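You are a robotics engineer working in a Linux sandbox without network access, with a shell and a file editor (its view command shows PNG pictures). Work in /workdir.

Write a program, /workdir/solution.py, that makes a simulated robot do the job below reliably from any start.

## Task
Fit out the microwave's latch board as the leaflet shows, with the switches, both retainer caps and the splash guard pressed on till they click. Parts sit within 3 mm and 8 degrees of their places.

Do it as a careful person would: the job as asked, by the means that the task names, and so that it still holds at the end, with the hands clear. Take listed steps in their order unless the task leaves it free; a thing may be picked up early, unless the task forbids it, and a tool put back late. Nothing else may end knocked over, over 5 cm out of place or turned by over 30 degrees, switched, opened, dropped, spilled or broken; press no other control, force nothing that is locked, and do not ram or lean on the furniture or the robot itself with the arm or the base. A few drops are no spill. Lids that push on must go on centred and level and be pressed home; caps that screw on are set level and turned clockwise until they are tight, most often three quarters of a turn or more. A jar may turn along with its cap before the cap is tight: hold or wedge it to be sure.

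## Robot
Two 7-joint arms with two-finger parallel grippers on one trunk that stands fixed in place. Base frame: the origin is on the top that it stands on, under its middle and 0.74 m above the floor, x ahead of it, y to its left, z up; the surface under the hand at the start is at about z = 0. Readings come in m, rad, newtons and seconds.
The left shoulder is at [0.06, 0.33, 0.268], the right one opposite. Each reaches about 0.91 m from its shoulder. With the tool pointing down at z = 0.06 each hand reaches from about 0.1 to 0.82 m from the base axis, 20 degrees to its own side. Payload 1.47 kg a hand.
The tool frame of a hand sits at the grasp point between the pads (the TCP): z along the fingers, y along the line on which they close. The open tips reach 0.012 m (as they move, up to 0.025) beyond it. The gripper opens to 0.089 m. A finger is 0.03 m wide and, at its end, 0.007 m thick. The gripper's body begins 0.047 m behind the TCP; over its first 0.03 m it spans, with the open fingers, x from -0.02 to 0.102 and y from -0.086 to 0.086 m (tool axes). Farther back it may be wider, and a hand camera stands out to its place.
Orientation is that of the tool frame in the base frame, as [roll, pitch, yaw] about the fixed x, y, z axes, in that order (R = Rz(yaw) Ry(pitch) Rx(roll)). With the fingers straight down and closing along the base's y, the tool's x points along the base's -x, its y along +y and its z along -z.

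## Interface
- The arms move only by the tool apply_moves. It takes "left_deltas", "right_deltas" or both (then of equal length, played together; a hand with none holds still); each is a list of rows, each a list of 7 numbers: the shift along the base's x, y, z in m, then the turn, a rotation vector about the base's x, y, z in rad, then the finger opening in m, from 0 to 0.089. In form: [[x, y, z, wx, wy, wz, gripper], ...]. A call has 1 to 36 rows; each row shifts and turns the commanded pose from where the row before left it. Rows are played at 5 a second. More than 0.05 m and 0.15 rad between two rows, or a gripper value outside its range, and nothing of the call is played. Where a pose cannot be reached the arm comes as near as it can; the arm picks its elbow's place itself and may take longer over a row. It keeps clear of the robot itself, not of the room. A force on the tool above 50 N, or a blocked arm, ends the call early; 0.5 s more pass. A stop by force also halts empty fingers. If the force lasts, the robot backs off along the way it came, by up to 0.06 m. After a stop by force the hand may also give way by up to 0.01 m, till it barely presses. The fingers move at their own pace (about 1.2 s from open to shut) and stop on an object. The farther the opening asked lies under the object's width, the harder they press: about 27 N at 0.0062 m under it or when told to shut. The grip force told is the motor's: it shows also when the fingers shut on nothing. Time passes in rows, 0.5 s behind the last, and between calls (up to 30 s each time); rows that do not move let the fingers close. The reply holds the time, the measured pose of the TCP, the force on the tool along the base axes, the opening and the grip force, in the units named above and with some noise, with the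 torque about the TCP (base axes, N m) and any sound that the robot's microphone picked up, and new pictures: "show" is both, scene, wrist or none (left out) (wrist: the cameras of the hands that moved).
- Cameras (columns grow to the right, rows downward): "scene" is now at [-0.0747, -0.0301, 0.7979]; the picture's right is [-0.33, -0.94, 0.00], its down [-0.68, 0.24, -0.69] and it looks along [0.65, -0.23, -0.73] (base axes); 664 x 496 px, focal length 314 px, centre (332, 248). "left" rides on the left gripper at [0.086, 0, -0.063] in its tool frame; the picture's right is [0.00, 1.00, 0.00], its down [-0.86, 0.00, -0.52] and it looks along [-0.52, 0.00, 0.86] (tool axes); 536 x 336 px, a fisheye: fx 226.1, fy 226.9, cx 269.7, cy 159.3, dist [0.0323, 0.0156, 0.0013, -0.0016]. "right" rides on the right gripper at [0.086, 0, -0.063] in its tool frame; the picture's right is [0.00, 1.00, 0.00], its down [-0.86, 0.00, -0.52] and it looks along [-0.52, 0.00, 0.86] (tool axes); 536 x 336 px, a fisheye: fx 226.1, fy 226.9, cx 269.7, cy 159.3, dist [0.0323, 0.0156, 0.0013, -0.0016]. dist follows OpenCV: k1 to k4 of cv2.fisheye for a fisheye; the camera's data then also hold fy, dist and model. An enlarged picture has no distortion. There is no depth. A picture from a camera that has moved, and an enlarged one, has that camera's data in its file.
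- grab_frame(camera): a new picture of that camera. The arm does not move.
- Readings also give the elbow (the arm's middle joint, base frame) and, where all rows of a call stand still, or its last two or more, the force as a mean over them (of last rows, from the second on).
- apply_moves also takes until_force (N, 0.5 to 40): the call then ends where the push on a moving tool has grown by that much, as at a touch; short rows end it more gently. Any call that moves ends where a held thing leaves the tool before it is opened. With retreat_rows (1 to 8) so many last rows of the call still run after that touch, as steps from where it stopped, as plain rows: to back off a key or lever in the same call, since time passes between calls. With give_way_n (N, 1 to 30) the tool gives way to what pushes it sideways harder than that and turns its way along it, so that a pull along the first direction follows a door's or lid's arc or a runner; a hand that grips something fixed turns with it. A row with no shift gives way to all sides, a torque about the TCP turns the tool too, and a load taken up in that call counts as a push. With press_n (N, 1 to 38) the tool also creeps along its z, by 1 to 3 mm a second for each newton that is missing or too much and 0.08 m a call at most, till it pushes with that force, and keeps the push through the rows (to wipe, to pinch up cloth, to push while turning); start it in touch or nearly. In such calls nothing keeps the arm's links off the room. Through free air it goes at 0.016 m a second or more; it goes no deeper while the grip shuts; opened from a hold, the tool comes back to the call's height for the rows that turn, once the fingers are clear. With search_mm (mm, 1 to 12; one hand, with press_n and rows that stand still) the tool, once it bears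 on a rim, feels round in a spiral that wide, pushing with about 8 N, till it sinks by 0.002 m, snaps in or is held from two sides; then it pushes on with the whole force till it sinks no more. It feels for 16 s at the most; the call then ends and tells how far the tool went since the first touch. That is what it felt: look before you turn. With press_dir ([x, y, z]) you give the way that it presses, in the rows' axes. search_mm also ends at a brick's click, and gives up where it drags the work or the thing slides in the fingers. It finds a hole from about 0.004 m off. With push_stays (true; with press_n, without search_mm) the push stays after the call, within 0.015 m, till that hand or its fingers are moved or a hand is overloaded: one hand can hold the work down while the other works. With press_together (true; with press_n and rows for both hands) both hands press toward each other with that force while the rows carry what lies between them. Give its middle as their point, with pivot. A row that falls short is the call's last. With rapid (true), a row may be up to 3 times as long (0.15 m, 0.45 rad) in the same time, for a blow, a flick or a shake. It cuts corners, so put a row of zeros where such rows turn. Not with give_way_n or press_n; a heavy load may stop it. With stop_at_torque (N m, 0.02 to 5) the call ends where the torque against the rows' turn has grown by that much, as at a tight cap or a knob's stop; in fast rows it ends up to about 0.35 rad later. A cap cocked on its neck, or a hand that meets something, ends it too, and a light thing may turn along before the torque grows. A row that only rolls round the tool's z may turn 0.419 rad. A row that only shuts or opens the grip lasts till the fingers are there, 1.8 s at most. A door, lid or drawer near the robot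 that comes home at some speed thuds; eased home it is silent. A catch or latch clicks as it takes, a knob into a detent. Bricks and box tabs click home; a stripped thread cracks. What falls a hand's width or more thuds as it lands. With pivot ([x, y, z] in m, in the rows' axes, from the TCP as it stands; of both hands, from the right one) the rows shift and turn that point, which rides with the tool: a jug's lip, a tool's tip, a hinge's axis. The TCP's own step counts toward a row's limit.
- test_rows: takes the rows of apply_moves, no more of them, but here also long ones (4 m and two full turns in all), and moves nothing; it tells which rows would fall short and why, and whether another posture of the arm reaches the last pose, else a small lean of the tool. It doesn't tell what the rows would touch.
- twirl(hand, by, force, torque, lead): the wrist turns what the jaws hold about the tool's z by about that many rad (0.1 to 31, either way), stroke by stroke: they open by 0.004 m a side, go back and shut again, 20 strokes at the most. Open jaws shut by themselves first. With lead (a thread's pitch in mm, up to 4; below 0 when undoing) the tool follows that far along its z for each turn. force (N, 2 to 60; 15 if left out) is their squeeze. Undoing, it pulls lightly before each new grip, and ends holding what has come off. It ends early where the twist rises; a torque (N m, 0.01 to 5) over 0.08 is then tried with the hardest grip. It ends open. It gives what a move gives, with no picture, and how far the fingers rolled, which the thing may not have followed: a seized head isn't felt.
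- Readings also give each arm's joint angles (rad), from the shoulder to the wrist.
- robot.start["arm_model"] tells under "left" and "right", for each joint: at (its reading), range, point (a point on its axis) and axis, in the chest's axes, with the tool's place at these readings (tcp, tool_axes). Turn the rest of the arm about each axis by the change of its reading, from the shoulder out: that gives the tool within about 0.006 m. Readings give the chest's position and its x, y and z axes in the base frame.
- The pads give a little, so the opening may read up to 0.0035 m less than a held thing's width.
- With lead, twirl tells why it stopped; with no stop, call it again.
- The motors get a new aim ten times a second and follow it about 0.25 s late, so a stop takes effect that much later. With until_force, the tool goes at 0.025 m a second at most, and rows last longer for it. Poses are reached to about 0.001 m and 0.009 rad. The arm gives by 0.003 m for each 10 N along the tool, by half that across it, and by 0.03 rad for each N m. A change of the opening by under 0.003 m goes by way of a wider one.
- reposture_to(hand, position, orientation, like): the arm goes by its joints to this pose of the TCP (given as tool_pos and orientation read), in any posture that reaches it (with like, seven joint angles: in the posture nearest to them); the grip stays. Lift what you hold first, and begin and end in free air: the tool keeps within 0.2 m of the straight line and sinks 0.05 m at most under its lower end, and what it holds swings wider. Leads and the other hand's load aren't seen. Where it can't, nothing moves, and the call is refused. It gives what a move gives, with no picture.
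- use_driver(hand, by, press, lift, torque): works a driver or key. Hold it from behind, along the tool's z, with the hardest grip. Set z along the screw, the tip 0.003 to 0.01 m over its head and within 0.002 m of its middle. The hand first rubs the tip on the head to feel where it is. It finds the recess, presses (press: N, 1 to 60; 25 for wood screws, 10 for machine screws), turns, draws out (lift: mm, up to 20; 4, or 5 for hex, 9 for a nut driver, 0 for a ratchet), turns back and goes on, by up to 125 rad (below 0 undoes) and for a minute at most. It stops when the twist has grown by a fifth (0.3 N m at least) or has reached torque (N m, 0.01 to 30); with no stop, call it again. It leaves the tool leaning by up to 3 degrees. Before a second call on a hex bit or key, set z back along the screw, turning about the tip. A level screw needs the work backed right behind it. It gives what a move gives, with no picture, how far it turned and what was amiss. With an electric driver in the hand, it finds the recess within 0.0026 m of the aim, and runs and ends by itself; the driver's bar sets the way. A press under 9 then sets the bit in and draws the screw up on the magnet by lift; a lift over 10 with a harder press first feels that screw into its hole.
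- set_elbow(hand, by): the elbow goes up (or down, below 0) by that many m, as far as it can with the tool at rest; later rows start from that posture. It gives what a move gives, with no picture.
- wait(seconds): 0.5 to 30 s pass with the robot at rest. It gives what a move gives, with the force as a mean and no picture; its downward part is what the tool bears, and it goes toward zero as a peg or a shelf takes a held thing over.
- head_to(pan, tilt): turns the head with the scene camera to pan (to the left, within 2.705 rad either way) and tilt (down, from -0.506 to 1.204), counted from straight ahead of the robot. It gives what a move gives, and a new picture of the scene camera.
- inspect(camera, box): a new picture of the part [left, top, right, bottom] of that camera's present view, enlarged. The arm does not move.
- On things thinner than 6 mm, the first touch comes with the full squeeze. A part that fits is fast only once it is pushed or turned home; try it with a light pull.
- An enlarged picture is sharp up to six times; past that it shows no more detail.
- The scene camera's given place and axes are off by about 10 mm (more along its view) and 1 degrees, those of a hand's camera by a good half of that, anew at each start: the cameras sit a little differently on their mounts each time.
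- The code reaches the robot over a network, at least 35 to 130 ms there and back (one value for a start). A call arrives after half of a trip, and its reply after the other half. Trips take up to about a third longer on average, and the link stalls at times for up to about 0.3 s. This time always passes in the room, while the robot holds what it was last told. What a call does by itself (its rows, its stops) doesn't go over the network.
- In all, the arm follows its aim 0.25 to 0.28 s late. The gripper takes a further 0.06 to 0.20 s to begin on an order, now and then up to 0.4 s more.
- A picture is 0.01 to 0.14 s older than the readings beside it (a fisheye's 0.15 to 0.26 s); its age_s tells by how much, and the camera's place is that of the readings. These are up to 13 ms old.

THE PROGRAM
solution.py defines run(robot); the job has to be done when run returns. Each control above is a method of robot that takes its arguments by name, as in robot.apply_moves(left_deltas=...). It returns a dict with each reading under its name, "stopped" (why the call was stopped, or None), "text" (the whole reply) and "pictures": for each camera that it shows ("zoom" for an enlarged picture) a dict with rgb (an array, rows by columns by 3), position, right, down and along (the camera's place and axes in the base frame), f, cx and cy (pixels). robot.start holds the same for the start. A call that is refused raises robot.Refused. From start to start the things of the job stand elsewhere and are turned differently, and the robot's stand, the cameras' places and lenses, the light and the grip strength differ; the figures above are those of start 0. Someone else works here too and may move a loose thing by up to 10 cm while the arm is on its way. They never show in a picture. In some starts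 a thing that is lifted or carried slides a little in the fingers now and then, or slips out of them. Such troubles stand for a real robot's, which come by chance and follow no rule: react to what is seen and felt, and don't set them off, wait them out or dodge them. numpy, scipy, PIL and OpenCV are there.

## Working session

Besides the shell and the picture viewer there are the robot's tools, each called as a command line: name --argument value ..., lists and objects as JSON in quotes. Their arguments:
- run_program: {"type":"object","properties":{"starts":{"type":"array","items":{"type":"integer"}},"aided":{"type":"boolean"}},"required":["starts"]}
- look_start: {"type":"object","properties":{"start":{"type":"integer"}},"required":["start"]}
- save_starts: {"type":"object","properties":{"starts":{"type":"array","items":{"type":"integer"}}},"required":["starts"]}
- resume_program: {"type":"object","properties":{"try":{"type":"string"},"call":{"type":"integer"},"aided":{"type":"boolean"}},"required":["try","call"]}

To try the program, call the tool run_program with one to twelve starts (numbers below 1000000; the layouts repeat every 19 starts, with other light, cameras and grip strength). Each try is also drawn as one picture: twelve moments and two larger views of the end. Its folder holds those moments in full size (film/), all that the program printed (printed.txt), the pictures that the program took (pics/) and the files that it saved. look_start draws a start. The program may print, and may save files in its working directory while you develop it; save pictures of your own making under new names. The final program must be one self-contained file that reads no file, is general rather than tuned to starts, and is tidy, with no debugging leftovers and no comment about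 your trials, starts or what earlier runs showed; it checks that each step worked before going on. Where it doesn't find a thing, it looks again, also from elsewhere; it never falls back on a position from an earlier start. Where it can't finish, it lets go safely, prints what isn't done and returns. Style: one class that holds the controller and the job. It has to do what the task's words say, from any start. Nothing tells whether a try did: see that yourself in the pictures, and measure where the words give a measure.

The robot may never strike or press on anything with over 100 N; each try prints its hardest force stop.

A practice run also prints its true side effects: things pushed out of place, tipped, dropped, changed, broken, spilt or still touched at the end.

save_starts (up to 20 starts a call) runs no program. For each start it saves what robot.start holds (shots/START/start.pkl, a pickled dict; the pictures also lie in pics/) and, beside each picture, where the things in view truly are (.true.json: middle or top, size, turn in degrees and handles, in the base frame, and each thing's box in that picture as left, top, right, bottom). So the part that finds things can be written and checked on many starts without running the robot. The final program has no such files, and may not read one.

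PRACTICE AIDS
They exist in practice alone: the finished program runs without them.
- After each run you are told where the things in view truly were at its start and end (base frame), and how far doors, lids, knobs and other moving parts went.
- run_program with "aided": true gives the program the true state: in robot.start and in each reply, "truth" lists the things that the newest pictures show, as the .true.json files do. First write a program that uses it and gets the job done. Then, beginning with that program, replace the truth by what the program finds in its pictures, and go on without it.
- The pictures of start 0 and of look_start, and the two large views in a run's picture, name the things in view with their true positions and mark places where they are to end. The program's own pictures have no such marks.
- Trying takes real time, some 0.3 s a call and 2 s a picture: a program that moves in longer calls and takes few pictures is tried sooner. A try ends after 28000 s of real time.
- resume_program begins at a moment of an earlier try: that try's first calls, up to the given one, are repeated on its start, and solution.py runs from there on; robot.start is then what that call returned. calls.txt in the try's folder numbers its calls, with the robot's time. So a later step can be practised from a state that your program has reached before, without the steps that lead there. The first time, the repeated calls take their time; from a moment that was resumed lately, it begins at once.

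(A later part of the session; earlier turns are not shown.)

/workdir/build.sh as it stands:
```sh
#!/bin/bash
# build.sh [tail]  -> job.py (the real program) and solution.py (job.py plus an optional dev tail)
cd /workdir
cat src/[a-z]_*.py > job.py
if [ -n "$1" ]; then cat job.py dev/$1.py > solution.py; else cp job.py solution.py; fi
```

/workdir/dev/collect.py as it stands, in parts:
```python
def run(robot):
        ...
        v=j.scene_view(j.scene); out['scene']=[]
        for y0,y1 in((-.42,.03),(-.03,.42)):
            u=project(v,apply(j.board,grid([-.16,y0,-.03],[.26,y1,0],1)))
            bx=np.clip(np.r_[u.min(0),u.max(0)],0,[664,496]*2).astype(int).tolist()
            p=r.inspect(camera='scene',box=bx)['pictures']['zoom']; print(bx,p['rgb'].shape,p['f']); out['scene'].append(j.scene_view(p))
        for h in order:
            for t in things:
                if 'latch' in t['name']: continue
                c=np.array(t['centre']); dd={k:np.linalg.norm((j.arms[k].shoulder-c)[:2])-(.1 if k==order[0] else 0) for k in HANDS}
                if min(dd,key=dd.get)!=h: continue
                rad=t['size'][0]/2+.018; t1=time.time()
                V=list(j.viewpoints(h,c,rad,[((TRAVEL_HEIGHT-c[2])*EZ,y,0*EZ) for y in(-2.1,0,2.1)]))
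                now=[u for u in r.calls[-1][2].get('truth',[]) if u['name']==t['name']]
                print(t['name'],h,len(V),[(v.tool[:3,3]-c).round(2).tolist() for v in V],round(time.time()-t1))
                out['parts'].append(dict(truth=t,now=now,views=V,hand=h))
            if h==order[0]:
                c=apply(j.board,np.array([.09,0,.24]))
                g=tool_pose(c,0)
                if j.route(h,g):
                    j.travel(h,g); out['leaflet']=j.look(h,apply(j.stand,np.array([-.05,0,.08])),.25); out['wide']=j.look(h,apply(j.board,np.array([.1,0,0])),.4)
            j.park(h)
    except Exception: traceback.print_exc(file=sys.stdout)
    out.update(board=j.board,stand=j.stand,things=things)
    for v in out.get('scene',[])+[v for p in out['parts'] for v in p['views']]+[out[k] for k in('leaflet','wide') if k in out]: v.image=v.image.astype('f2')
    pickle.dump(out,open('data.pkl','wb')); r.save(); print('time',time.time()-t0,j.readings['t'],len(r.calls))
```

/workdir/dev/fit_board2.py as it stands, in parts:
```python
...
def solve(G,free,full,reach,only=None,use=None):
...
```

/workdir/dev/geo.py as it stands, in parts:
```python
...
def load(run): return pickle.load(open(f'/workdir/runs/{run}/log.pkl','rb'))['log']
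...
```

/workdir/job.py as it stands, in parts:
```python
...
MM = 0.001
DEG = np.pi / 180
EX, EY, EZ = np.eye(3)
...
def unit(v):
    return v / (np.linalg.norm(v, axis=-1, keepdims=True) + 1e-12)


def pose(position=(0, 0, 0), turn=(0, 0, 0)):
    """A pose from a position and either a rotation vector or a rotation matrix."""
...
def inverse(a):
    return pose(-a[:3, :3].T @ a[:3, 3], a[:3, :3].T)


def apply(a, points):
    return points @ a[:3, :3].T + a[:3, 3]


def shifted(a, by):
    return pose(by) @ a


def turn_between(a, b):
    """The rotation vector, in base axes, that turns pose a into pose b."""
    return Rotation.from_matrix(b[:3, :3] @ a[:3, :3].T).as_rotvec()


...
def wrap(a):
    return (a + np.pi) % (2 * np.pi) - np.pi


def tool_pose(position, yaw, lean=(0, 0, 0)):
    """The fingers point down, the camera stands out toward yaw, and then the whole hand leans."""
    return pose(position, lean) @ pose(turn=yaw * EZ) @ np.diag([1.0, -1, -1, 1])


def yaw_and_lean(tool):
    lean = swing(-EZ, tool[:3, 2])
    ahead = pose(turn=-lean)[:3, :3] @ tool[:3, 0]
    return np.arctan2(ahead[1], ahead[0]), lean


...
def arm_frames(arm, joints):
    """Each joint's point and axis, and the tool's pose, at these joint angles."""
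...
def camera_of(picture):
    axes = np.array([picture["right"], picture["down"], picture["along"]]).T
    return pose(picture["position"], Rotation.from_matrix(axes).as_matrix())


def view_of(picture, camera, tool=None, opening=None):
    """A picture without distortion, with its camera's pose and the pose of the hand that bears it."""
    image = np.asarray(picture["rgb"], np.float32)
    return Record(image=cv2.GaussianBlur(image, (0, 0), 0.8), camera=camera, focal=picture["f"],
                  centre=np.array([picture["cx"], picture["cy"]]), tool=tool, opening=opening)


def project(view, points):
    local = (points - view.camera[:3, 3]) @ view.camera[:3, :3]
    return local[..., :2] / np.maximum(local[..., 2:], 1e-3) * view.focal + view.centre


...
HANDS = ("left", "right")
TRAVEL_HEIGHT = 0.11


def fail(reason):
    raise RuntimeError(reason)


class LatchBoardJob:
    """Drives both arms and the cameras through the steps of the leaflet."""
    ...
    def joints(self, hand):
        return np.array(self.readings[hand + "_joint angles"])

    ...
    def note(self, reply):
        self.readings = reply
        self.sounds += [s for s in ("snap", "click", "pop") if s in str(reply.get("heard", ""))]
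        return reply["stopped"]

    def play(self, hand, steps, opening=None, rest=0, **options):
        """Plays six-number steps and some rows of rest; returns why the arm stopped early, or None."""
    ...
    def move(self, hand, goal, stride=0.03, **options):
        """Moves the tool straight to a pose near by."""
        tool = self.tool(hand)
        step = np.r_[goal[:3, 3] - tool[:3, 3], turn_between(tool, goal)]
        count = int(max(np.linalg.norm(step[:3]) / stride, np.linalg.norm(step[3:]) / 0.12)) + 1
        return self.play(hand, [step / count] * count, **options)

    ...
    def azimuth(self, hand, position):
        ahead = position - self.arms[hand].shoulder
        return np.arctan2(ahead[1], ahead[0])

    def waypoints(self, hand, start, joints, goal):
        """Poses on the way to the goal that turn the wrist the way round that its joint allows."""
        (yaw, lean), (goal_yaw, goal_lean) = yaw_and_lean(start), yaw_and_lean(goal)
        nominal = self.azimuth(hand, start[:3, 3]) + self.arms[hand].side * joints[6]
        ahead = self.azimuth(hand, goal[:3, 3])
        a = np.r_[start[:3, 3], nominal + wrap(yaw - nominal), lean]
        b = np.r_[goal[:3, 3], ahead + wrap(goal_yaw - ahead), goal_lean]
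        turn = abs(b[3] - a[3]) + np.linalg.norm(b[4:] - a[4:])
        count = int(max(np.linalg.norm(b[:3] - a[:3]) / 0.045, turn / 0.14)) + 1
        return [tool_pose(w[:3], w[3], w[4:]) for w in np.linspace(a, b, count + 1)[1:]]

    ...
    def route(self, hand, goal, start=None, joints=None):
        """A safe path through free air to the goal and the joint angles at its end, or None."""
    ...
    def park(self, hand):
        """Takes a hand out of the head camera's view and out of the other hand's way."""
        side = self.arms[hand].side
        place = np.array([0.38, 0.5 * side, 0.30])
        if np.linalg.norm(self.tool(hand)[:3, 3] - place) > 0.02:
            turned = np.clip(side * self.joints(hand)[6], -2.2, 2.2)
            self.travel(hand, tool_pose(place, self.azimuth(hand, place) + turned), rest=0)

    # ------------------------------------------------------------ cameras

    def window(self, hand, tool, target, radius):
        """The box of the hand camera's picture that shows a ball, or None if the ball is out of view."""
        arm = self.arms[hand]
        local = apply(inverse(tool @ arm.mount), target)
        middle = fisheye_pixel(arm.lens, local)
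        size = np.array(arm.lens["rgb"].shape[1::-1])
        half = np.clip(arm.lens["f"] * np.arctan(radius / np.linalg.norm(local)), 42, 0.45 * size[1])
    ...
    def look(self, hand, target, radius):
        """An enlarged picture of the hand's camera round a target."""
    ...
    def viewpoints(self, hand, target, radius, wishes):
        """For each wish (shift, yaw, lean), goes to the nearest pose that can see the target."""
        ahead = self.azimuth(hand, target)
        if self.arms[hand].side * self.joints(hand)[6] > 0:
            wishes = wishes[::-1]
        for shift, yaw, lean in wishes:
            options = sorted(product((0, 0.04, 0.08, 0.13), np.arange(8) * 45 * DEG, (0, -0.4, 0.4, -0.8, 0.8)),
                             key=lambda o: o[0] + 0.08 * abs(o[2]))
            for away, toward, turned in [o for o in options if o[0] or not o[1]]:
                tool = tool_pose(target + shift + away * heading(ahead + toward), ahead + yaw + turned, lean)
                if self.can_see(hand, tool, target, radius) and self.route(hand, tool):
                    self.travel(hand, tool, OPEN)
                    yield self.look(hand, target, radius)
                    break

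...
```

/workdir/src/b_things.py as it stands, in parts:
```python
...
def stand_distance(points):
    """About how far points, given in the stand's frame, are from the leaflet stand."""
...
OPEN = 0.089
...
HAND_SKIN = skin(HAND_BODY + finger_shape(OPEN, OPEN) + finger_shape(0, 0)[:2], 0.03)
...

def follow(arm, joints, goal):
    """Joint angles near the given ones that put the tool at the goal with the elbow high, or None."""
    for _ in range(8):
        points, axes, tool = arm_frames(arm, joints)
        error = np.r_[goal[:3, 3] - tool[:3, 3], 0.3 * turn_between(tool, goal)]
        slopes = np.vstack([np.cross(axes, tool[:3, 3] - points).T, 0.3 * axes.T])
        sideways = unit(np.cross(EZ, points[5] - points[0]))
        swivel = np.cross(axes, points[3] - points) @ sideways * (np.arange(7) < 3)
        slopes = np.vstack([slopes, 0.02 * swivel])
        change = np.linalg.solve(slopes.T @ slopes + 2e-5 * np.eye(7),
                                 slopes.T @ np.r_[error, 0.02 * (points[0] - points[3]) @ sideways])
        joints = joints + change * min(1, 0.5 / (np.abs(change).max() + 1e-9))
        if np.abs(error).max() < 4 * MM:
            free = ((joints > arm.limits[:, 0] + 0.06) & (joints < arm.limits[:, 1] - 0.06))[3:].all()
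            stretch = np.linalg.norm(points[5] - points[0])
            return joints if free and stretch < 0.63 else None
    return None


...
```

View /tmp/a.png

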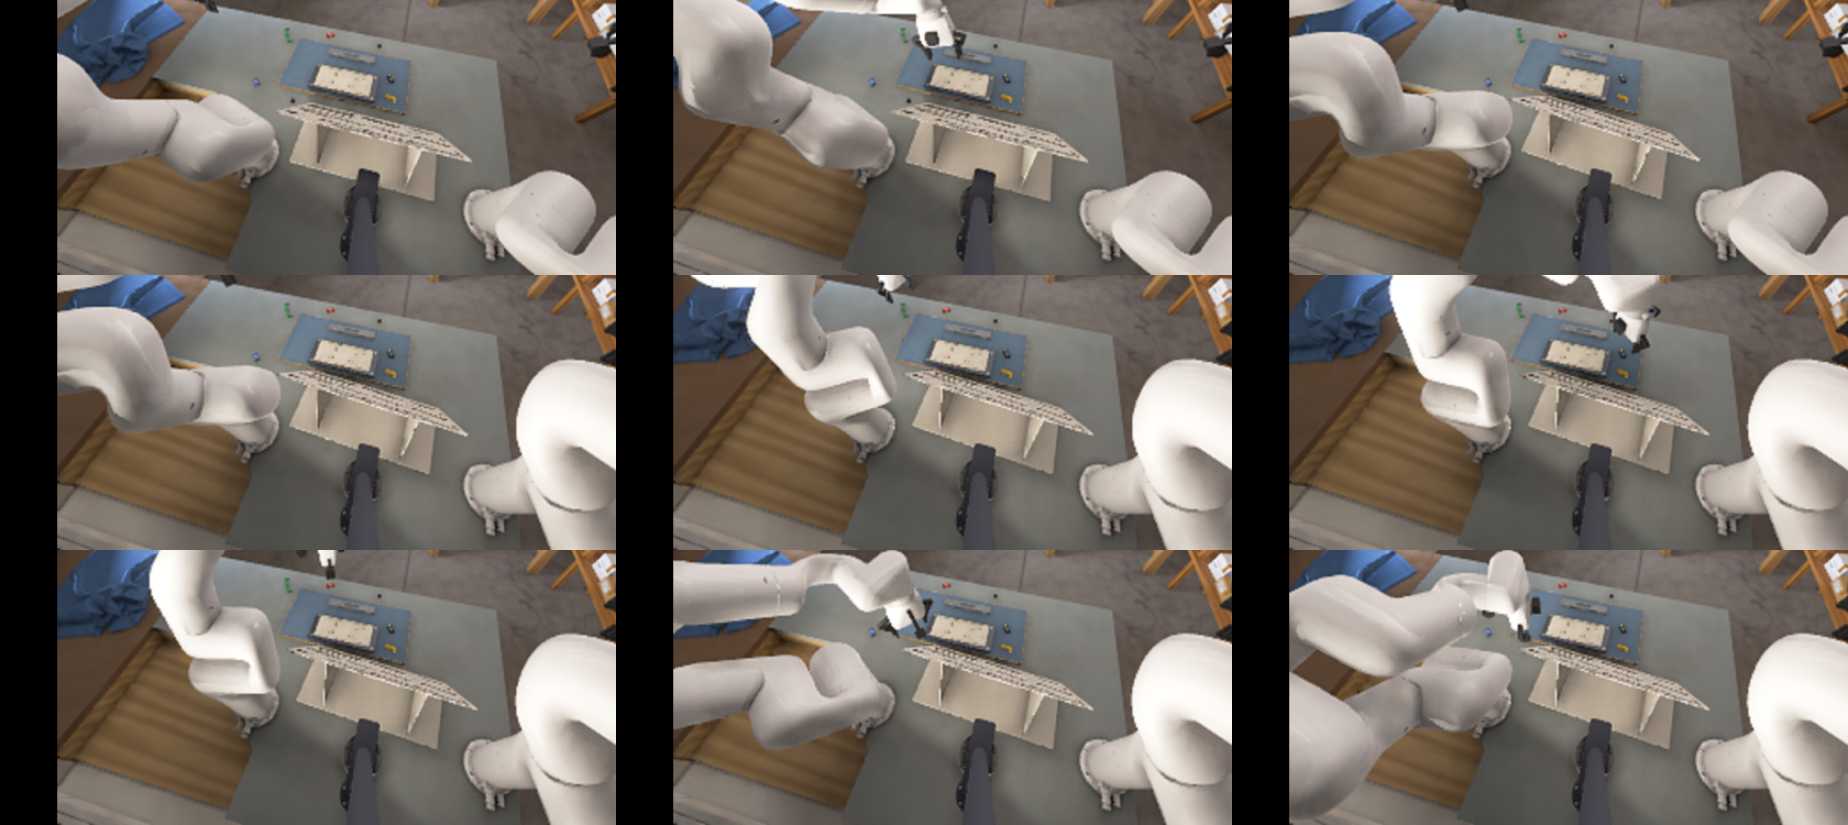

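```bash
cd /workdir; cat > dev/t_overlay.py <<'E'
import sys; sys.path.insert(0,'/workdir')
from job import *
import pickle,json
def balls(arm,joints):
    points, axes, tool = arm_frames(arm, joints)
    S,E,W=points[0],points[3],points[5]
    up=unit(points[2]-S); side=arm.side
    b=-axes[1]*side*1.0
    b=np.cross(up,unit(np.cross(axes[1],up)))  # along axis 2
    ax2=-axes[1]; ax4=-axes[3]; fore=unit(axes[4]*((W-E)@axes[4])); ax6=-axes[5]
    L=[(S,.05),(S+.072*ax2,.05),(S+.072*ax2+.05*up,.05),(S+.068*ax2+.1*up,.05),(S+.03*ax2+.125*up,.052),(S+.14*up,.05),(S+.19*up,.048),(S+.24*up,.048),(E,.048),(E+.06*ax4,.048)]
    L+=[(W-k*fore,.045) for k in(.3425,.28,.22,.16)]+[(W-.34*fore+.05*ax4,.045),(W,.045),(W+.05*ax6,.04),(W-.08*fore+.04*ax6,.04),(tool[:3,3]-.24*tool[:3,2],.045)]
    return L
I=[]
for s in map(int,sys.argv[1:]):
    d=pickle.load(open(f'/workdir/shots/{s}/start.pkl','rb')); p=d['pictures']['scene']; v=view_of(p,camera_of(p))
    j=LatchBoardJob(Record(start=d)); im=cv2.resize(np.ascontiguousarray(p['rgb'][...,::-1]),None,fx=1.5,fy=1.5)
    for h in HANDS:
        print(h,j.joints(h))
        for c,r in balls(j.arms[h],j.joints(h)):
            w=unit(c-v.camera[:3,3]); a=unit(np.cross(w,EX)); b=np.cross(w,a)
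            ring=np.array([c+r*(a*np.cos(t)+b*np.sin(t)) for t in np.linspace(0,6.28,30)])
            cv2.polylines(im,[(project(v,ring)*1.5).astype('i4')],True,(0,0,255),1,cv2.LINE_AA)
    I.append(im)
cv2.imwrite('/tmp/a.png',np.vstack([np.hstack(I[k:k+2]) for k in range(0,len(I),2)]))
E
python3 dev/t_overlay.py 8 17 2 13
```

```text
left [ 0.654 -0.403 -0.288  2.218 -0.115  1.312 -2.723]
right [ 1.101 -0.543 -0.435  2.131 -0.22   1.513 -2.405]
left [ 0.613  0.208  0.133  1.559 -0.028  1.377 -2.395]
right [-0.466 -0.478  0.176  2.154  0.082  1.461  2.824]
left [ 0.288  0.241  0.386  1.583 -0.093  1.337 -2.457]
right [-0.616 -0.565  0.349  2.267  0.187  1.415  2.794]
left [ 0.815 -0.319 -0.176  2.168 -0.058  1.29  -2.478]
right [ 1.419 -0.887 -0.979  2.149 -0.698  1.588 -2.492]
```

View /tmp/a.png

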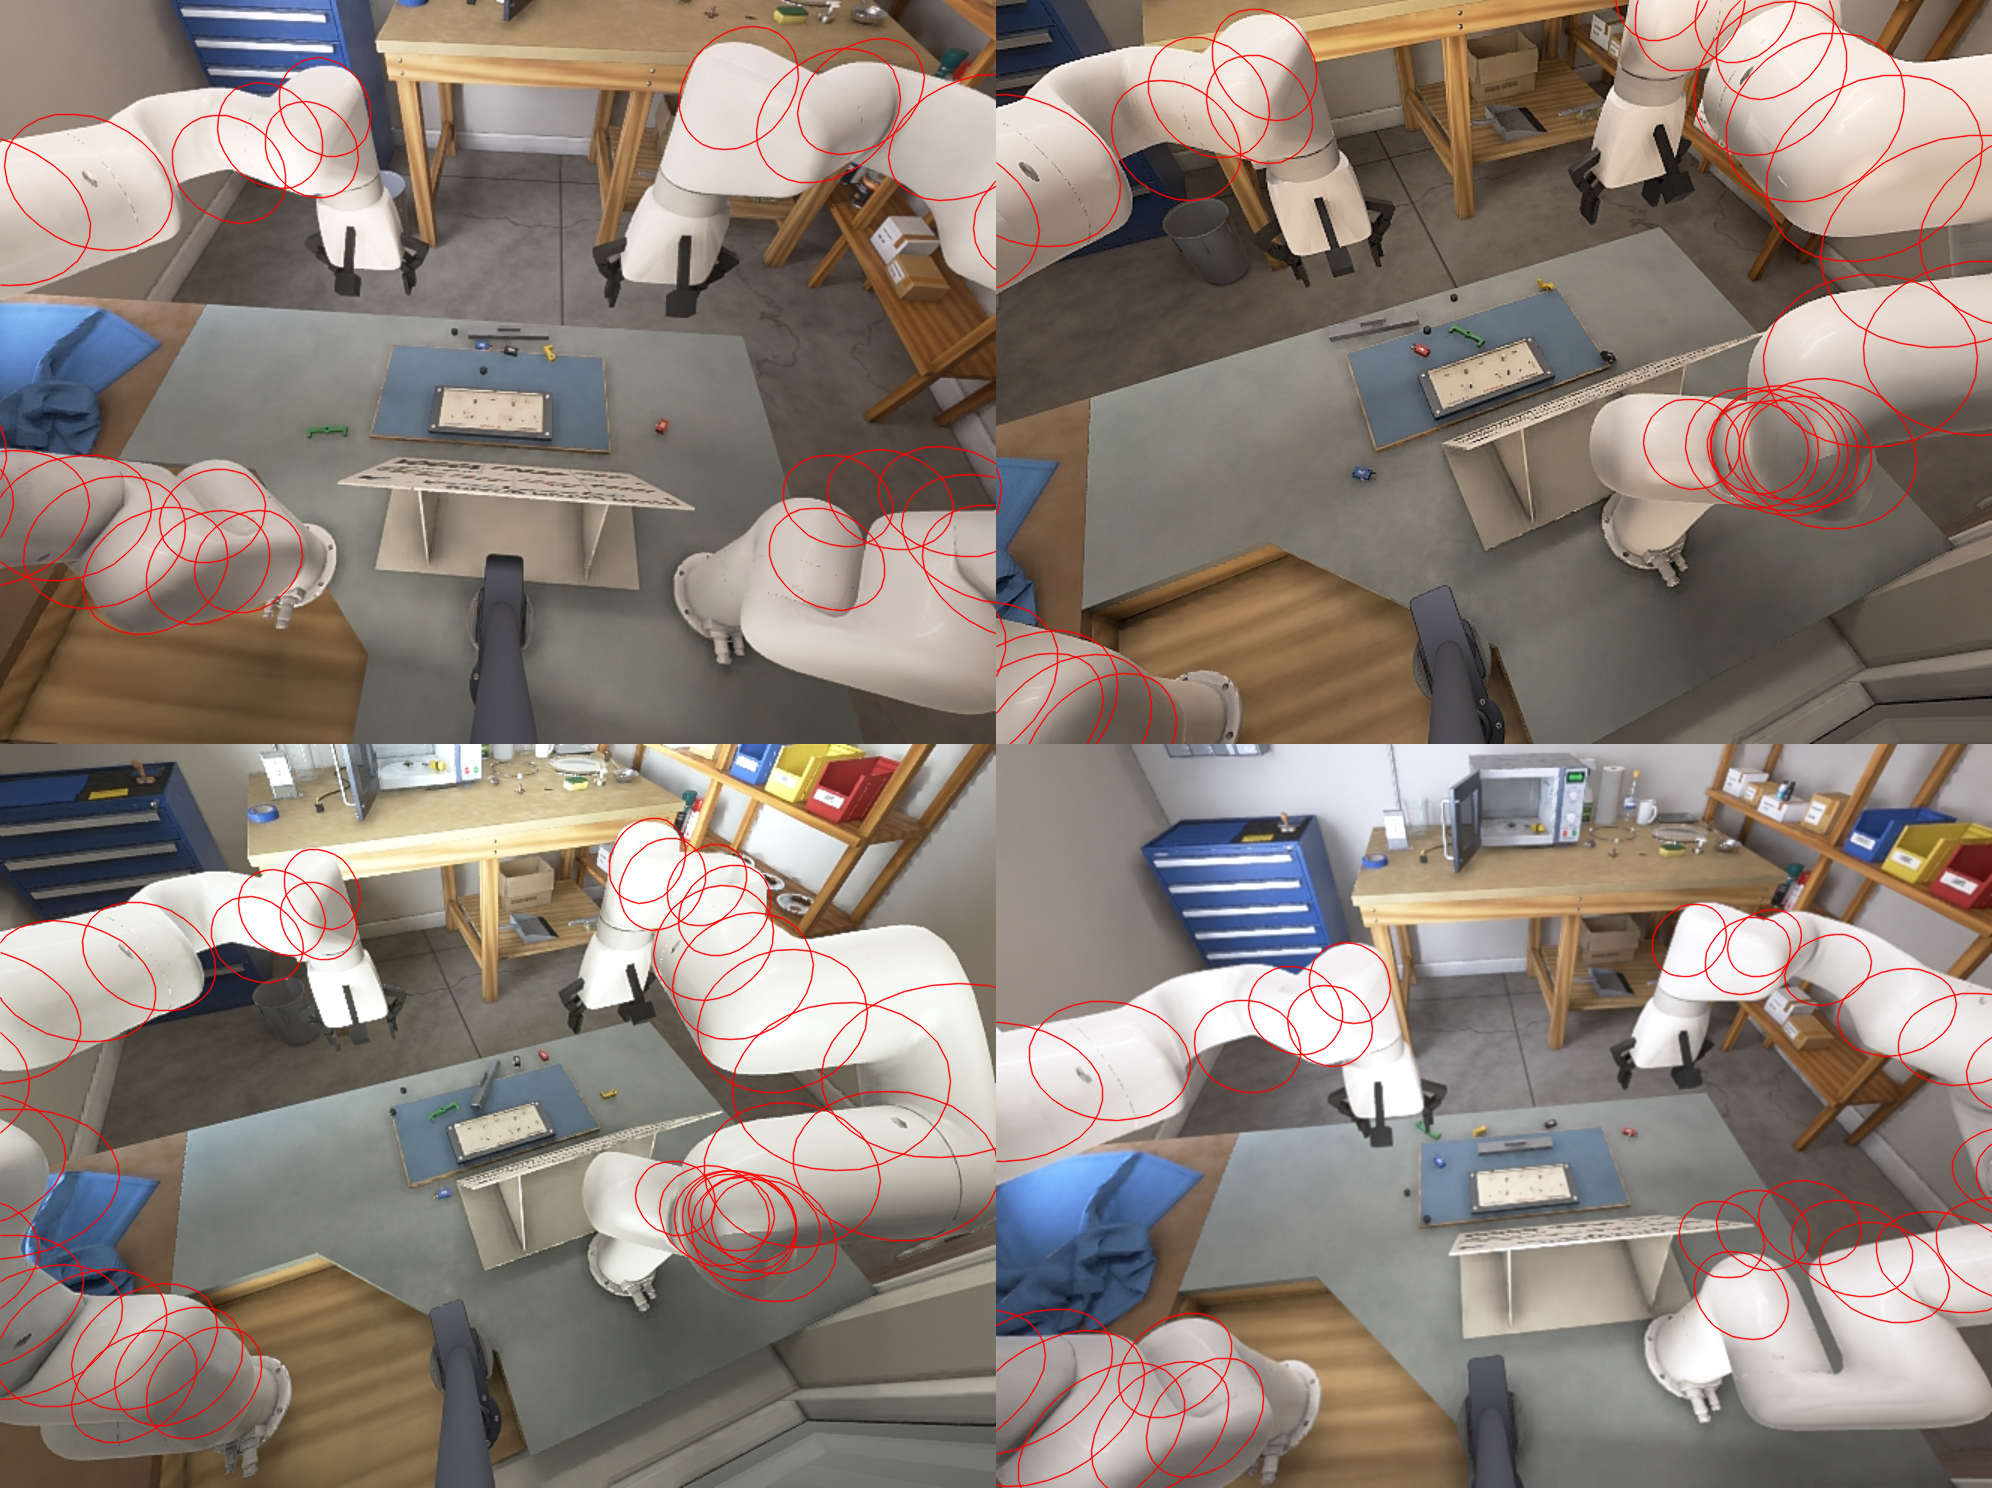

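```bash
cd /workdir; cat > dev/t_drift.py <<'E'
import sys; sys.path.insert(0,'/workdir')
from job import *
import pickle
np.set_printoptions(precision=2,suppress=True,linewidth=200)
def fol(arm,q,goal):
    for _ in range(3):
        points, axes, tool = arm_frames(arm, q)
        e=np.r_[goal[:3,3]-tool[:3,3],.3*turn_between(tool,goal)]
        J=np.vstack([np.cross(axes,tool[:3,3]-points).T,.3*axes.T])
        q=q+J.T@np.linalg.solve(J@J.T+1e-5*np.eye(6),e)
    return q
for run in sys.argv[1:]:
    D=pickle.load(open(f'/workdir/runs/{run}/calls.pkl','rb'))
    j=LatchBoardJob(Record(start=D['start']))
    for n,(name,k,o) in enumerate(D['calls']):
        if name!='apply_moves': continue
        h='left' if 'left_deltas' in k else 'right'; q0=q=j.joints(h); X=j.tool(h)
        for r in k[h+'_deltas']:
            X=pose(X[:3,3]+r[:3],pose(turn=r[3:6])[:3,:3]@X[:3,:3]); q=fol(j.arms[h],q,X)
        j.readings=o
        if n<42: print(n,h,j.joints(h)-q0,'pred err',(q-j.joints(h))[:3])
E
python3 dev/t_drift.py 012_start0
cat > dev/t_rep.py <<'E'


def run(robot):
    import time
    np.set_printoptions(precision=3,suppress=True,linewidth=200)
    j=LatchBoardJob(robot)
    for h,q in(('left',[.4,-.4,-.8,2.2,0,1.3,0]),('right',[.6,0,0,2.3,0,.84,0]),('right',[.6,0,0,2.3,0,.84,2.1]),('right',[.6,0,0,2.3,0,.84,-2.1]),('right',[1.2,0,-.6,2.3,0,.84,-2.1]),('right',[.5,.4,0,1.8,0,.94,-2.1]),('right',[.5,0,-.9,2.3,0,.84,0]),('right',[.5,0,-.9,2.3,0,.84,0.05])):
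        X=arm_frames(j.arms[h],np.array(q))[2]; t=time.time(); t0=j.readings['t']
        o=robot.reposture_to(hand=h,position=X[:3,3].tolist(),orientation=Rotation.from_matrix(X[:3,:3]).as_euler('xyz').tolist(),like=q); j.note(o)
        print(h,q,j.joints(h),X[:3,3],(j.tool(h)-X)[:3,3]*1000,round(o['t']-t0,1),round(time.time()-t,1),[x for x in o['text'].split('\n') if not x.startswith(('left','right','chest','head','t:'))])
        j.play(h,[],rest=2); print('   ',j.joints(h),(j.tool(h)-X)[:3,3]*1000)
    for d in(-.04,.04,-.04,.04):
        j.move(h,shifted(j.tool(h),d*EZ),rest=1); print(j.joints(h))
    print(robot.test_rows(right_deltas=[[.5,0,0,0,0,0,.05]])); print(robot.test_rows(right_deltas=[[.05,0,0,0,0,0,.05]]))
E
./build.sh t_rep
```

```text
1 left [-0.61 -0.34 -0.19  0.06 -0.23  0.21  0.72] pred err [ 0.01 -0.01 -0.  ]
2 right [-0.64 -0.07 -0.06 -0.07 -0.07  0.1   0.72] pred err [ 0.   -0.01 -0.  ]
3 right [ 0.73  0.57 -0.04  0.21  0.38 -0.64 -0.27] pred err [ 0.03 -0.01 -0.03]
5 right [-0.01  0.14  0.36 -0.07 -0.21  0.1   1.77] pred err [ 0.05  0.   -0.05]
7 right [-0.16 -0.01 -0.11 -0.06  0.34 -0.05  0.2 ] pred err [ 0.03  0.   -0.03]
9 right [-0.16  0.01 -0.11  0.06  0.37  0.05  0.19] pred err [ 0.03  0.   -0.03]
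11 right [ 0.   -0.09  0.35  0.06 -0.4  -0.09  1.91] pred err [ 0.05 -0.   -0.05]
13 right [-0.62 -0.48 -0.32 -0.18 -0.33  0.55  0.38] pred err [-0.02  0.01  0.01]
14 left [ 0.62  0.92  0.53 -0.42  0.4  -0.4  -0.21] pred err [ 0.01 -0.01 -0.02]
16 left [ 0.25  0.1  -0.26 -0.14  0.16  0.08  1.95] pred err [ 0.02  0.01 -0.03]
18 left [ 0.38  0.01 -0.37  0.14  0.17 -0.03  1.93] pred err [-0.02 -0.    0.02]
20 left [-0.73 -1.39 -0.15  0.38 -1.08  0.58  0.66] pred err [ 0.03 -0.03 -0.01]
23 right [ 0.35  0.76 -0.12  0.06  0.57 -0.62 -0.53] pred err [ 0.08  0.02 -0.08]
25 right [-0.27 -0.03  0.28 -0.01 -0.07 -0.01 -2.04] pred err [ 0.05 -0.   -0.05]
27 right [-0.21 -0.03  0.21  0.02 -0.06 -0.01 -2.06] pred err [ 0.04  0.01 -0.04]
29 right [ 0.25  0.43  0.15 -0.62  0.09  0.21 -0.06] pred err [-0.06 -0.01  0.08]
31 right [ 0.31  0.07 -0.38  0.    0.25  0.04  1.95] pred err [-0.  0. -0.]
33 right [ 0.24  0.17 -0.36 -0.03  0.3   0.12  1.93] pred err [ 0.01 -0.   -0.01]
35 right [ 0.64 -0.37 -0.68  0.8  -0.13 -0.28 -0.03] pred err [ 0.02 -0.05 -0.01]
37 right [ 0.31 -0.3  -0.28  0.03 -0.42 -0.11 -1.77] pred err [ 0.   -0.01 -0.  ]
39 right [ 0.13 -0.03 -0.14  0.   -0.05 -0.01 -2.07] pred err [ 0.07 -0.02 -0.07]
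41 right [ 0.85 -1.08 -0.01 -1.12 -0.98  0.58  0.52] pred err [ 0.16  0.06 -0.22]
```

run_program --starts '[0]' --aided true

```text
start 0: the program ran to its end; ended at 35 s after 22 calls; force stops 0; side effects: none; picture: runs/013_start0/film.png
truly, at the start (base frame, m): yellow switch lever middle [0.513, -0.346, 0.013], turned 127.0 degrees; green switch lever middle [0.533, 0.094, 0.017], turned -178.0 degrees; black door switch middle [0.604, -0.098, 0.005], turned 47.0 degrees; red door switch middle [0.458, -0.271, 0.017], turned -44.0 degrees; blue door switch middle [0.417, 0.18, 0.005], turned -8.0 degrees; black retainer cap middle [0.605, 0.034, 0.006], turned 104.0 degrees; black retainer cap middle [0.455, 0.048, 0.018], turned 106.0 degrees; splash guard middle [0.496, -0.09, 0.026], turned -84.0 degrees; latch leaflet middle [0.224, -0.234, 0.133], turned 89.0 degrees; latch board middle [0.402, -0.11, 0.03], turned 90.0 degrees; latch job board middle [0.45, -0.11, 0.006], turned 90.0 degrees
truly, at the end (base frame, m): yellow switch lever middle [0.513, -0.346, 0.013], turned 127.0 degrees; green switch lever middle [0.533, 0.094, 0.017], turned -178.0 degrees; black door switch middle [0.604, -0.098, 0.005], turned 47.0 degrees; red door switch middle [0.458, -0.271, 0.017], turned -44.0 degrees; blue door switch middle [0.417, 0.18, 0.005], turned -8.0 degrees; black retainer cap middle [0.605, 0.034, 0.006], turned 104.0 degrees; black retainer cap middle [0.455, 0.048, 0.018], turned 106.0 degrees; splash guard middle [0.496, -0.09, 0.026], turned -84.0 degrees; latch leaflet middle [0.224, -0.234, 0.133], turned 89.0 degrees; latch board middle [0.402, -0.11, 0.03], turned 90.0 degrees; latch job board middle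 [0.45, -0.11, 0.006], turned 90.0 degrees; blue work t-shirt middle [0.339, 0.821, 0.016]
'centre': [0.224, -0.234, 0.133], 'size': [0.42, 0.193, 0.265], 'yaw': 89.0, 'tilt': 0, 'foot_top_z': [0.0, 0.265]}, {'name': 'latch board', 'centre': [0.402, -0.11, 0.03], 'size': [0.23, 0.1, 0.035], 'yaw': 90.0, 'tilt': 0, 'foot_top_z': [0.012, 0.047]}, {'name': 'latch job board', 'centre': [0.45, -0.11, 0.006], 'size': [0.45, 0.22, 0.012], 'yaw': 90.0, 'tilt': 0, 'foot_top_z': [0.0, 0.012]}, {'name': 'blue work t-shirt', 'centre': [0.339, 0.821, 0.016], 'corners': [[0.527, 0.606, 0.002], [0.607, 1.084, 0.002], [0.116, 1.044, 0.002], [0.255, 0.62, 0.007]], 'top_z': 0.084}], 'pictures': {}}
{'stopped': None, 'text': 'every row is in reach', 'every row is in reach': '', 'truth': [{'name': 'yellow switch lever', 'centre': [0.513, -0.346, 0.013], 'size': [0.037, 0.022, 0.01], 'yaw': 127.0, 'tilt': 29, 'foot_top_z': [0.0, 0.027]}, {'name': 'green switch lever', 'centre': [0.533, 0.094, 0.017], 'size': [0.074, 0.022, 0.01], 'yaw': -178.0, 'tilt': 0, 'foot_top_z': [0.012, 0.022]}, {'name': 'black door switch', 'centre': [0.604, -0.098, 0.005], 'size': [0.037, 0.018, 0.01], 'yaw': 47.0, 'tilt': 0, 'foot_top_z': [0.0, 0.01]}, {'name': 'red door switch', 'centre': [0.458, -0.271, 0.017], 'size': [0.037, 0.018, 0.01], 'yaw': -44.0, 'tilt': 0, 'foot_top_z': [0.012, 0.022]}, {'name': 'blue door switch', 'centre': [0.417, 0.18, 0.005], 'size': [0.037, 0.018, 0.01], 'yaw': -8.0, 'tilt': 0, 'foot_top_z': [0.0, 0.01]}, {'name': 'black retainer cap', 'centre': [0.605, 0.034, 0.006], 'size': [0.015, 0.015, 0.011], 'yaw': 104.0, 'tilt': 180, 'foot_top_z': [0.0, 0.011]}, {'name': 'black retainer cap', 'centre': [0.455, 0.048, 0.018], 'size': [0.015, 0.015, 0.011], 'yaw': 106.0, 'tilt': 0, 'foot_top_z':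 [0.012, 0.023]}, {'name': 'splash guard', 'centre': [0.496, -0.09, 0.026], 'size': [0.176, 0.027, 0.027], 'yaw': -84.0, 'tilt': 0, 'foot_top_z': [0.012, 0.039]}, {'name': 'latch leaflet', 'centre': [0.224, -0.234, 0.133], 'size': [0.42, 0.193, 0.265], 'yaw': 89.0, 'tilt': 0, 'foot_top_z': [0.0, 0.265]}, {'name': 'latch board', 'centre': [0.402, -0.11, 0.03], 'size': [0.23, 0.1, 0.035], 'yaw': 90.0, 'tilt': 0, 'foot_top_z': [0.012, 0.047]}, {'name': 'latch job board', 'centre': [0.45, -0.11, 0.006], 'size': [0.45, 0.22, 0.012], 'yaw': 90.0, 'tilt': 0, 'foot_top_z': [0.0, 0.012]}, {'name': 'blue work t-shirt', 'centre': [0.339, 0.821, 0.016], 'corners': [[0.527, 0.606, 0.002], [0.607, 1.084, 0.002], [0.116, 1.044, 0.002], [0.255, 0.62, 0.007]], 'top_z': 0.084}], 'pictures': {}}
```

```bash
cd /workdir; cut -c1-330 runs/013_start0/printed.txt
```

```text
left [0.4, -0.4, -0.8, 2.2, 0, 1.3, 0] [ 0.361 -0.382 -0.77   2.199  0.021  1.3   -0.023] [0.41  0.462 0.27 ] [ 0.042  0.003 -0.102] 3.7 3.2 []
    [ 0.361 -0.382 -0.77   2.197  0.021  1.302 -0.023] [ 0.242  0.103 -0.102]
right [0.6, 0, 0, 2.3, 0, 0.84, 0] [ 0.696  0.002 -0.096  2.297 -0.005  0.841  0.007] [ 0.42  -0.084  0.144] [0.255 0.341 0.237] 3.4 2.7 []
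    [ 0.696  0.002 -0.096  2.299 -0.005  0.84   0.003] [ 0.255  0.141 -0.063]
right [0.6, 0, 0, 2.3, 0, 0.84, 2.1] [ 0.66   0.002 -0.059  2.297  0.     0.841  2.101] [ 0.42  -0.084  0.144] [0.048 0.267 0.037] 3.1 2.4 []
    [ 0.661  0.002 -0.059  2.299 -0.002  0.841  2.101] [-0.052  0.467  0.237]
right [0.6, 0, 0, 2.3, 0, 0.84, -2.1] [ 0.593  0.002  0.005  2.3    0.002  0.84  -2.1  ] [ 0.42  -0.084  0.144] [ 0.287 -0.19  -0.363] 5.5 5.0 []
    [ 0.593  0.002  0.005  2.3    0.002  0.84  -2.1  ] [ 0.287 -0.09  -0.363]
right [1.2, 0, -0.6, 2.3, 0, 0.84, -2.1] [ 0.593  0.002  0.005  2.3    0.002  0.84  -2.1  ] [ 0.42  -0.084  0.144] [ 0.323 -0.203 -0.346] 1.4 1.4 []
    [ 0.593  0.002  0.005  2.3    0.002  0.84  -2.1  ] [ 0.323 -0.203 -0.346]
right [0.5, 0.4, 0, 1.8, 0, 0.94, -2.1] [ 0.518  0.403 -0.023  1.794  0.014  0.948 -2.115] [ 0.553 -0.061  0.132] [ 0.219 -0.275  0.443] 1.4 1.6 []
    [ 0.52   0.403 -0.024  1.794  0.012  0.946 -2.115] [ 0.219 -0.375  0.243]
right [0.5, 0, -0.9, 2.3, 0, 0.84, 0] [ 0.297 -0.003 -0.696  2.302 -0.002  0.836  0.   ] [ 0.462 -0.5    0.144] [ 0.019 -0.122  0.467] 3.1 3.7 []
    [ 0.297 -0.003 -0.696  2.302 -0.002  0.836 -0.002] [-0.081 -0.022  0.267]
right [0.5, 0, -0.9, 2.3, 0, 0.84, 0.05] [ 0.295 -0.003 -0.695  2.302 -0.002  0.836  0.047] [ 0.462 -0.5    0.144] [-0.081  0.076  0.167] 1.0 1.0 []
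    [ 0.295 -0.003 -0.696  2.302 -0.002  0.836  0.047] [-0.081  0.076  0.167]
[ 0.279  0.105 -0.684  2.337  0.101  0.724 -0.023]
[ 0.288  0.003 -0.689  2.299  0.005  0.836  0.049]
[ 0.274  0.099 -0.677  2.339  0.094  0.726 -0.017]
[ 0.279  0.    -0.681  2.3    0.002  0.838  0.051]
{'stopped': None, 'text': 'right hand would fall short: row 1 (row 1: the arm is stretched; short by 0.207 m and 0.0 rad; no clear posture reaches the last pose from here)', 'right hand would fall short': 'row 1 (row 1: the arm is stretched; short by 0.207 m and 0.0 rad; no clear posture reaches the last pose from here)', 'truth
{'stopped': None, 'text': 'every row is in reach', 'every row is in reach': '', 'truth': [{'name': 'yellow switch lever', 'centre': [0.513, -0.346, 0.013], 'size': [0.037, 0.022, 0.01], 'yaw': 127.0, 'tilt': 29, 'foot_top_z': [0.0, 0.027]}, {'name': 'green switch lever', 'centre': [0.533, 0.094, 0.017], 'size': [0.074, 0.022, 0.
```

```bash
cd /workdir; python3 - <<'E'
import re
s=open('src/b_things.py').read()
i=s.index('def follow(arm')
s=s[:i]+'''def solve_arm(arm, joints, goal, first_free=0):
    """The nearest joint angles that put the tool at the goal, or None. Rows move the arm that way."""
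    joints = np.array(joints, float)
    for _ in range(16):
        points, axes, tool = arm_frames(arm, joints)
        error = np.r_[goal[:3, 3] - tool[:3, 3], 0.3 * turn_between(tool, goal)]
        if np.abs(error).max() < MM:
            free = ((joints > arm.limits[:, 0] + 0.06) & (joints < arm.limits[:, 1] - 0.06)).all()
            return joints if free and np.linalg.norm(points[5] - points[0]) < 0.63 else None
        slopes = np.vstack([np.cross(axes, tool[:3, 3] - points).T, 0.3 * axes.T])[:, first_free:]
        change = slopes.T @ np.linalg.solve(slopes @ slopes.T + 2e-5 * np.eye(6), error)
        joints[first_free:] += change * min(1, 0.45 / np.abs(change).max())
    return None


def arm_balls(arm, joints):
    """The centres and radii of balls that cover the arm, with the housings beside its joints."""
    points, axes, tool = arm_frames(arm, joints)
    shoulder, elbow, wrist = points[0], points[3], points[5]
    housing = -0.075 * arm.side * axes[1]
    centres = [*np.linspace(shoulder, points[2], 8)[1:],
               *(np.linspace(shoulder, points[2], 8)[:4] + housing),
               *(elbow + k * axes[3] for k in (-0.055, 0.055)),
               *np.linspace(wrist + axes[4] * ((elbow - wrist) @ axes[4]), wrist, 8),
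               *(wrist + k * axes[5] for k in (-0.04, 0.04)), tool[:3, 3] - 0.24 * tool[:3, 2]]
    return np.array(centres), np.array([0.06] * 13 + [0.055] * 8 + [0.048] * 3)
'''
open('src/b_things.py','w').write(s)
s=open('src/m_motion.py').read()
i=s.index('    def waypoints('); j=s.index('    # ------------------------------------------------------------ cameras')
s=s[:i]+'''    def hand_points(self, hand, tool):
        load = self.arms[hand].load
        return apply(tool, HAND_SKIN if load is None else np.vstack([HAND_SKIN, load]))

    def hand_room(self, hand, tool):
        return stand_distance(apply(inverse(self.stand), self.hand_points(hand, tool))).min()

    def arm_room(self, hand, joints):
        """How far the arm is from the leaflet stand and from the things on the table."""
        centres, radii = arm_balls(self.arms[hand], joints)
        gaps = np.minimum(stand_distance(apply(inverse(self.stand), centres)), centres[:, 2] - 0.03)
        return (gaps - radii).min()

    def posture(self, hand, goal, onward=()):
        """Joint angles for a pose from which rows can go on through further poses safely, or None."""
        if min(self.hand_room(hand, tool) for tool in (goal, *onward)) < SAFE_GAP:
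            return None
        arm, ahead = self.arms[hand], self.azimuth(hand, goal[:3, 3])
        spin = wrap(yaw_and_lean(goal)[0] - ahead)
        joints = solve_arm(arm, [-arm.side * ahead, 0.1, 0, 2.2, 0, 0.85, arm.side * spin], goal)
        swivel = np.array([1, 0, -1, 0, 0, 0, 0])
        best, most = None, SAFE_GAP
        while joints is not None and most < 0.03 and joints[0] < 1.8:
            trail = [joints]
            for tool in onward:
                trail.append(None if trail[-1] is None else solve_arm(arm, trail[-1], tool))
            if trail[-1] is not None:
                room = min(self.arm_room(hand, q) for q in (joints - 0.25 * swivel, *trail))
                if room > most:
                    best, most = joints, room + 3 * MM
            joints = solve_arm(arm, joints + 0.3 * swivel, goal, first_free=1)
        return best

    def sweep_is_clear(self, hand, start, end):
        """Whether the arm can go straight by its joints from one posture to another."""
        way = np.linspace(start, end, int(np.abs(end - start).max() / 0.15) + 5)
        tools = [arm_frames(self.arms[hand], q)[2] for q in way]
        rooms = np.array([[self.arm_room(hand, q), self.hand_room(hand, tool),
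                           self.hand_points(hand, tool)[:, 2].min() - CLUTTER_HEIGHT]
                          for q, tool in zip(way, tools)])
        return (rooms >= np.minimum([SAFE_GAP, SAFE_GAP, 4 * MM], rooms[[0, -1]].min(0) - 2 * MM)).all()

    def travel(self, hand, goal, onward=()):
        """Takes the tool through free air to the goal, by way of higher poses if need be."""
        end = self.posture(hand, goal, onward)
        if end is None:
            fail(f"the {hand} arm cannot get there safely")
        here = self.tool(hand)
        middle = (here[:3, 3] + goal[:3, 3]) / 2

        def via(tool, position, height, least_x):
            spin = np.clip(wrap(yaw_and_lean(tool)[0] - self.azimuth(hand, tool[:3, 3])), -2.5, 2.5)
            place = np.array([max(position[0], least_x), position[1], max(position[2], height)])
            return tool_pose(place, self.azimuth(hand, place) + spin)

        detours = [[], [via(goal, middle, 0.17, 0)], [via(here, here[:3, 3], 0.2, 0.4)],
                   [via(goal, goal[:3, 3], 0.2, 0.4)],
                   [via(tool, tool[:3, 3], 0.25, 0.44) for tool in (here, goal)]]
        for stops in detours:
            postures = [self.joints(hand), *(self.posture(hand, stop) for stop in stops), end]
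            if all(a is not None and b is not None and self.sweep_is_clear(hand, a, b)
                   for a, b in zip(postures, postures[1:])):
                for stop, like in zip([*stops, goal], postures[1:]):
                    self.reposture(hand, stop, like)
                return
        fail(f"the {hand} arm has no safe way")

    def reposture(self, hand, goal, like):
        orientation = Rotation.from_matrix(goal[:3, :3]).as_euler("xyz")
        try:
            stopped = self.note(self.robot.reposture_to(hand=hand, position=goal[:3, 3].tolist(),
                                                        orientation=orientation.tolist(), like=like.tolist()))
        except self.robot.Refused as refusal:
            stopped = str(refusal)
        if stopped:
            fail(f"the {hand} arm did not get there: {stopped}")

    def park(self, hand):
        """Takes a hand out of the head camera's view and out of the other hand's way."""
        side = self.arms[hand].side
        place = np.array([0.38, 0.5 * side, 0.30])
        if np.linalg.norm(self.tool(hand)[:3, 3] - place) > 0.02:
            spin = np.clip(side * self.joints(hand)[6], -2.1, 2.1)
            self.travel(hand, tool_pose(place, self.azimuth(hand, place) + spin))

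'''+s[j:]
s=s.replace("TRAVEL_HEIGHT = 0.11\n","TRAVEL_HEIGHT = 0.11\nCLUTTER_HEIGHT = 0.058\nSAFE_GAP = 0.010\n")
s=s.replace('''and self.route(hand, tool):
                    self.travel(hand, tool, OPEN)
''','''and self.posture(hand, tool) is not None:
                    self.travel(hand, tool)
''')
open('src/m_motion.py','w').write(s)
s=open('dev/collect.py').read()
s=s.replace("if j.route(h,g):","if j.posture(h,g) is not None:").replace("; out['wide']=j.look(h,apply(j.board,np.array([.1,0,0])),.4)","; out['wide']=j.look(h,apply(j.board,np.array([.06,0,0])),.4)")
s=s.replace("rad=t['size'][0]/2+.018;","rad=t['size'][0]/2+.018; j.park([k for k in HANDS if k!=h][0]);")
s=s.replace("-(.1 if k==order[0] else 0)","-(.1 if k==order[0] and j.posture(k,tool_pose([c[0],c[1],.11],0),[tool_pose([c[0],c[1],.03],0)]) is not None else 0)")
open('dev/collect.py','w').write(s)
E
./build.sh collect; cat > dev/t_reach.py <<'E'
import sys; sys.path.insert(0,'/workdir')
from job import *
import pickle,json,glob,time
np.set_printoptions(precision=2,suppress=True,linewidth=200)
def things(s):
    T=[]
    for f in sorted(glob.glob(f'/workdir/shots/{s}/pics/*.true.json')):
        for t in json.load(open(f))['things']:
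            if not any(t['name']==u['name'] and t['centre']==u['centre'] for u in T): T.append(t)
    return T
def world(s):
    d=pickle.load(open(f'/workdir/shots/{s}/start.pkl','rb')); j=LatchBoardJob(Record(start=d)); T=things(s); n={t['name']:t for t in T}
    j.board=pose(n['latch board']['centre']); l=n['latch leaflet']; j.stand=pose([*l['centre'][:2],0],(l['yaw']-90)*DEG*EZ)@pose([.0965,0,0])
    return j,T
if __name__=='__main__':
  for s in range(19):
    j,T=world(s); out=[]; t0=time.time()
    for t in T:
        if t['name'] in('latch leaflet','latch job board') or 'shirt' in t['name']: continue
        c=np.array(t['centre']); r=''
        for h in HANDS:
            n=sum(j.posture(h,tool_pose([c[0],c[1],.11],y),[tool_pose([c[0],c[1],z],y) for z in(.07,c[2]+.02)]) is not None for y in np.arange(6)*60*DEG)
            r+=f'{h[0]}{n}'
        out.append(t['name'][:5]+':'+r)
    print(s,j.board[:2,3],' '.join(out),round(time.time()-t0,1),[round(j.arm_room(h,j.joints(h))*1000) for h in HANDS])
E
python3 dev/t_reach.py
```

```text
0 [ 0.4  -0.11] yello:l0r5 green:l6r6 black:l6r6 red d:l0r6 blue :l6r5 black:l6r6 black:l6r6 splas:l6r6 latch:l5r6 1.2 [178, 58]
1 [0.35 0.04] yello:l6r6 green:l6r6 black:l6r6 red d:l5r6 blue :l5r0 black:l4r3 black:l5r0 splas:l6r6 latch:l6r5 1.3 [70, 54]
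2 [ 0.4  -0.21] yello:l0r6 green:l6r6 black:l0r5 red d:l0r5 blue :l0r0 black:l6r6 black:l6r6 splas:l0r6 latch:l5r6 1.1 [178, 5]
3 [0.35 0.04] yello:l1r1 green:l5r0 black:l6r6 red d:l6r0 blue :l3r3 black:l5r0 black:l5r0 splas:l6r6 latch:l6r5 1.2 [97, 51]
4 [0.35 0.14] yello:l5r6 green:l6r0 black:l6r6 red d:l5r0 blue :l5r0 black:l0r1 black:l6r6 splas:l6r6 latch:l6r5 1.6 [46, 115]
5 [0.35 0.04] yello:l6r6 green:l6r6 black:l6r6 red d:l0r5 blue :l5r0 black:l6r6 black:l5r0 splas:l6r0 latch:l6r5 1.3 [116, 30]
6 [ 0.4  -0.11] yello:l0r6 green:l6r5 black:l0r5 red d:l6r6 blue :l6r6 black:l6r6 black:l6r5 splas:l0r6 latch:l5r6 1.0 [178, 64]
7 [0.35 0.04] yello:l6r6 green:l5r0 black:l5r6 red d:l6r6 blue :l5r0 black:l6r0 black:l5r0 splas:l0r6 latch:l6r5 1.5 [70, 67]
8 [0.35 0.04] yello:l6r6 green:l5r0 black:l6r6 red d:l5r6 blue :l6r6 black:l6r0 black:l6r6 splas:l6r6 latch:l6r5 1.5 [50, 76]
9 [ 0.4  -0.11] yello:l0r5 green:l6r6 black:l0r6 red d:l0r5 blue :l6r5 black:l6r6 black:l6r0 splas:l6r6 latch:l5r6 1.0 [178, 59]
10 [0.35 0.04] yello:l5r6 green:l6r5 black:l0r6 red d:l6r0 blue :l6r0 black:l6r6 black:l6r6 splas:l6r6 latch:l6r5 1.3 [82, 90]
11 [ 0.4  -0.26] yello:l0r6 green:l6r6 black:l0r6 red d:l0r6 blue :l5r6 black:l6r6 black:l4r5 splas:l0r6 latch:l5r6 1.1 [178, 17]
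12 [0.35 0.14] yello:l6r6 green:l5r0 black:l6r6 red d:l6r6 blue :l5r0 black:l6r6 black:l6r6 splas:l6r0 latch:l6r5 1.7 [96, 27]
13 [ 0.4  -0.11] yello:l6r6 green:l6r0 black:l0r6 red d:l0r5 blue :l6r6 black:l6r5 black:l4r3 splas:l6r6 latch:l5r6 1.1 [178, 49]
14 [0.35 0.04] yello:l6r6 green:l5r0 black:l6r6 red d:l6r6 blue :l6r0 black:l6r6 black:l6r5 splas:l6r6 latch:l6r5 1.5 [110, 31]
15 [0.35 0.04] yello:l6r6 green:l6r5 black:l0r6 red d:l0r6 blue :l5r0 black:l5r5 black:l0r6 splas:l5r0 latch:l6r5 1.8 [26, 93]
16 [ 0.4  -0.21] yello:l0r5 green:l6r6 black:l0r6 red d:l0r1 blue :l6r5 black:l0r5 black:l0r6 splas:l0r6 latch:l5r6 1.0 [178, 7]
17 [ 0.4  -0.21] yello:l0r6 green:l0r6 black:l0r1 red d:l6r6 blue :l6r5 black:l0r6 black:l6r6 splas:l6r6 latch:l5r6 0.9 [178, 10]
18 [0.35 0.14] yello:l6r6 green:l5r0 black:l6r6 red d:l4r5 blue :l5r0 black:l6r6 black:l5r0 splas:l6r5 latch:l6r5 1.5 [77, 63]
```

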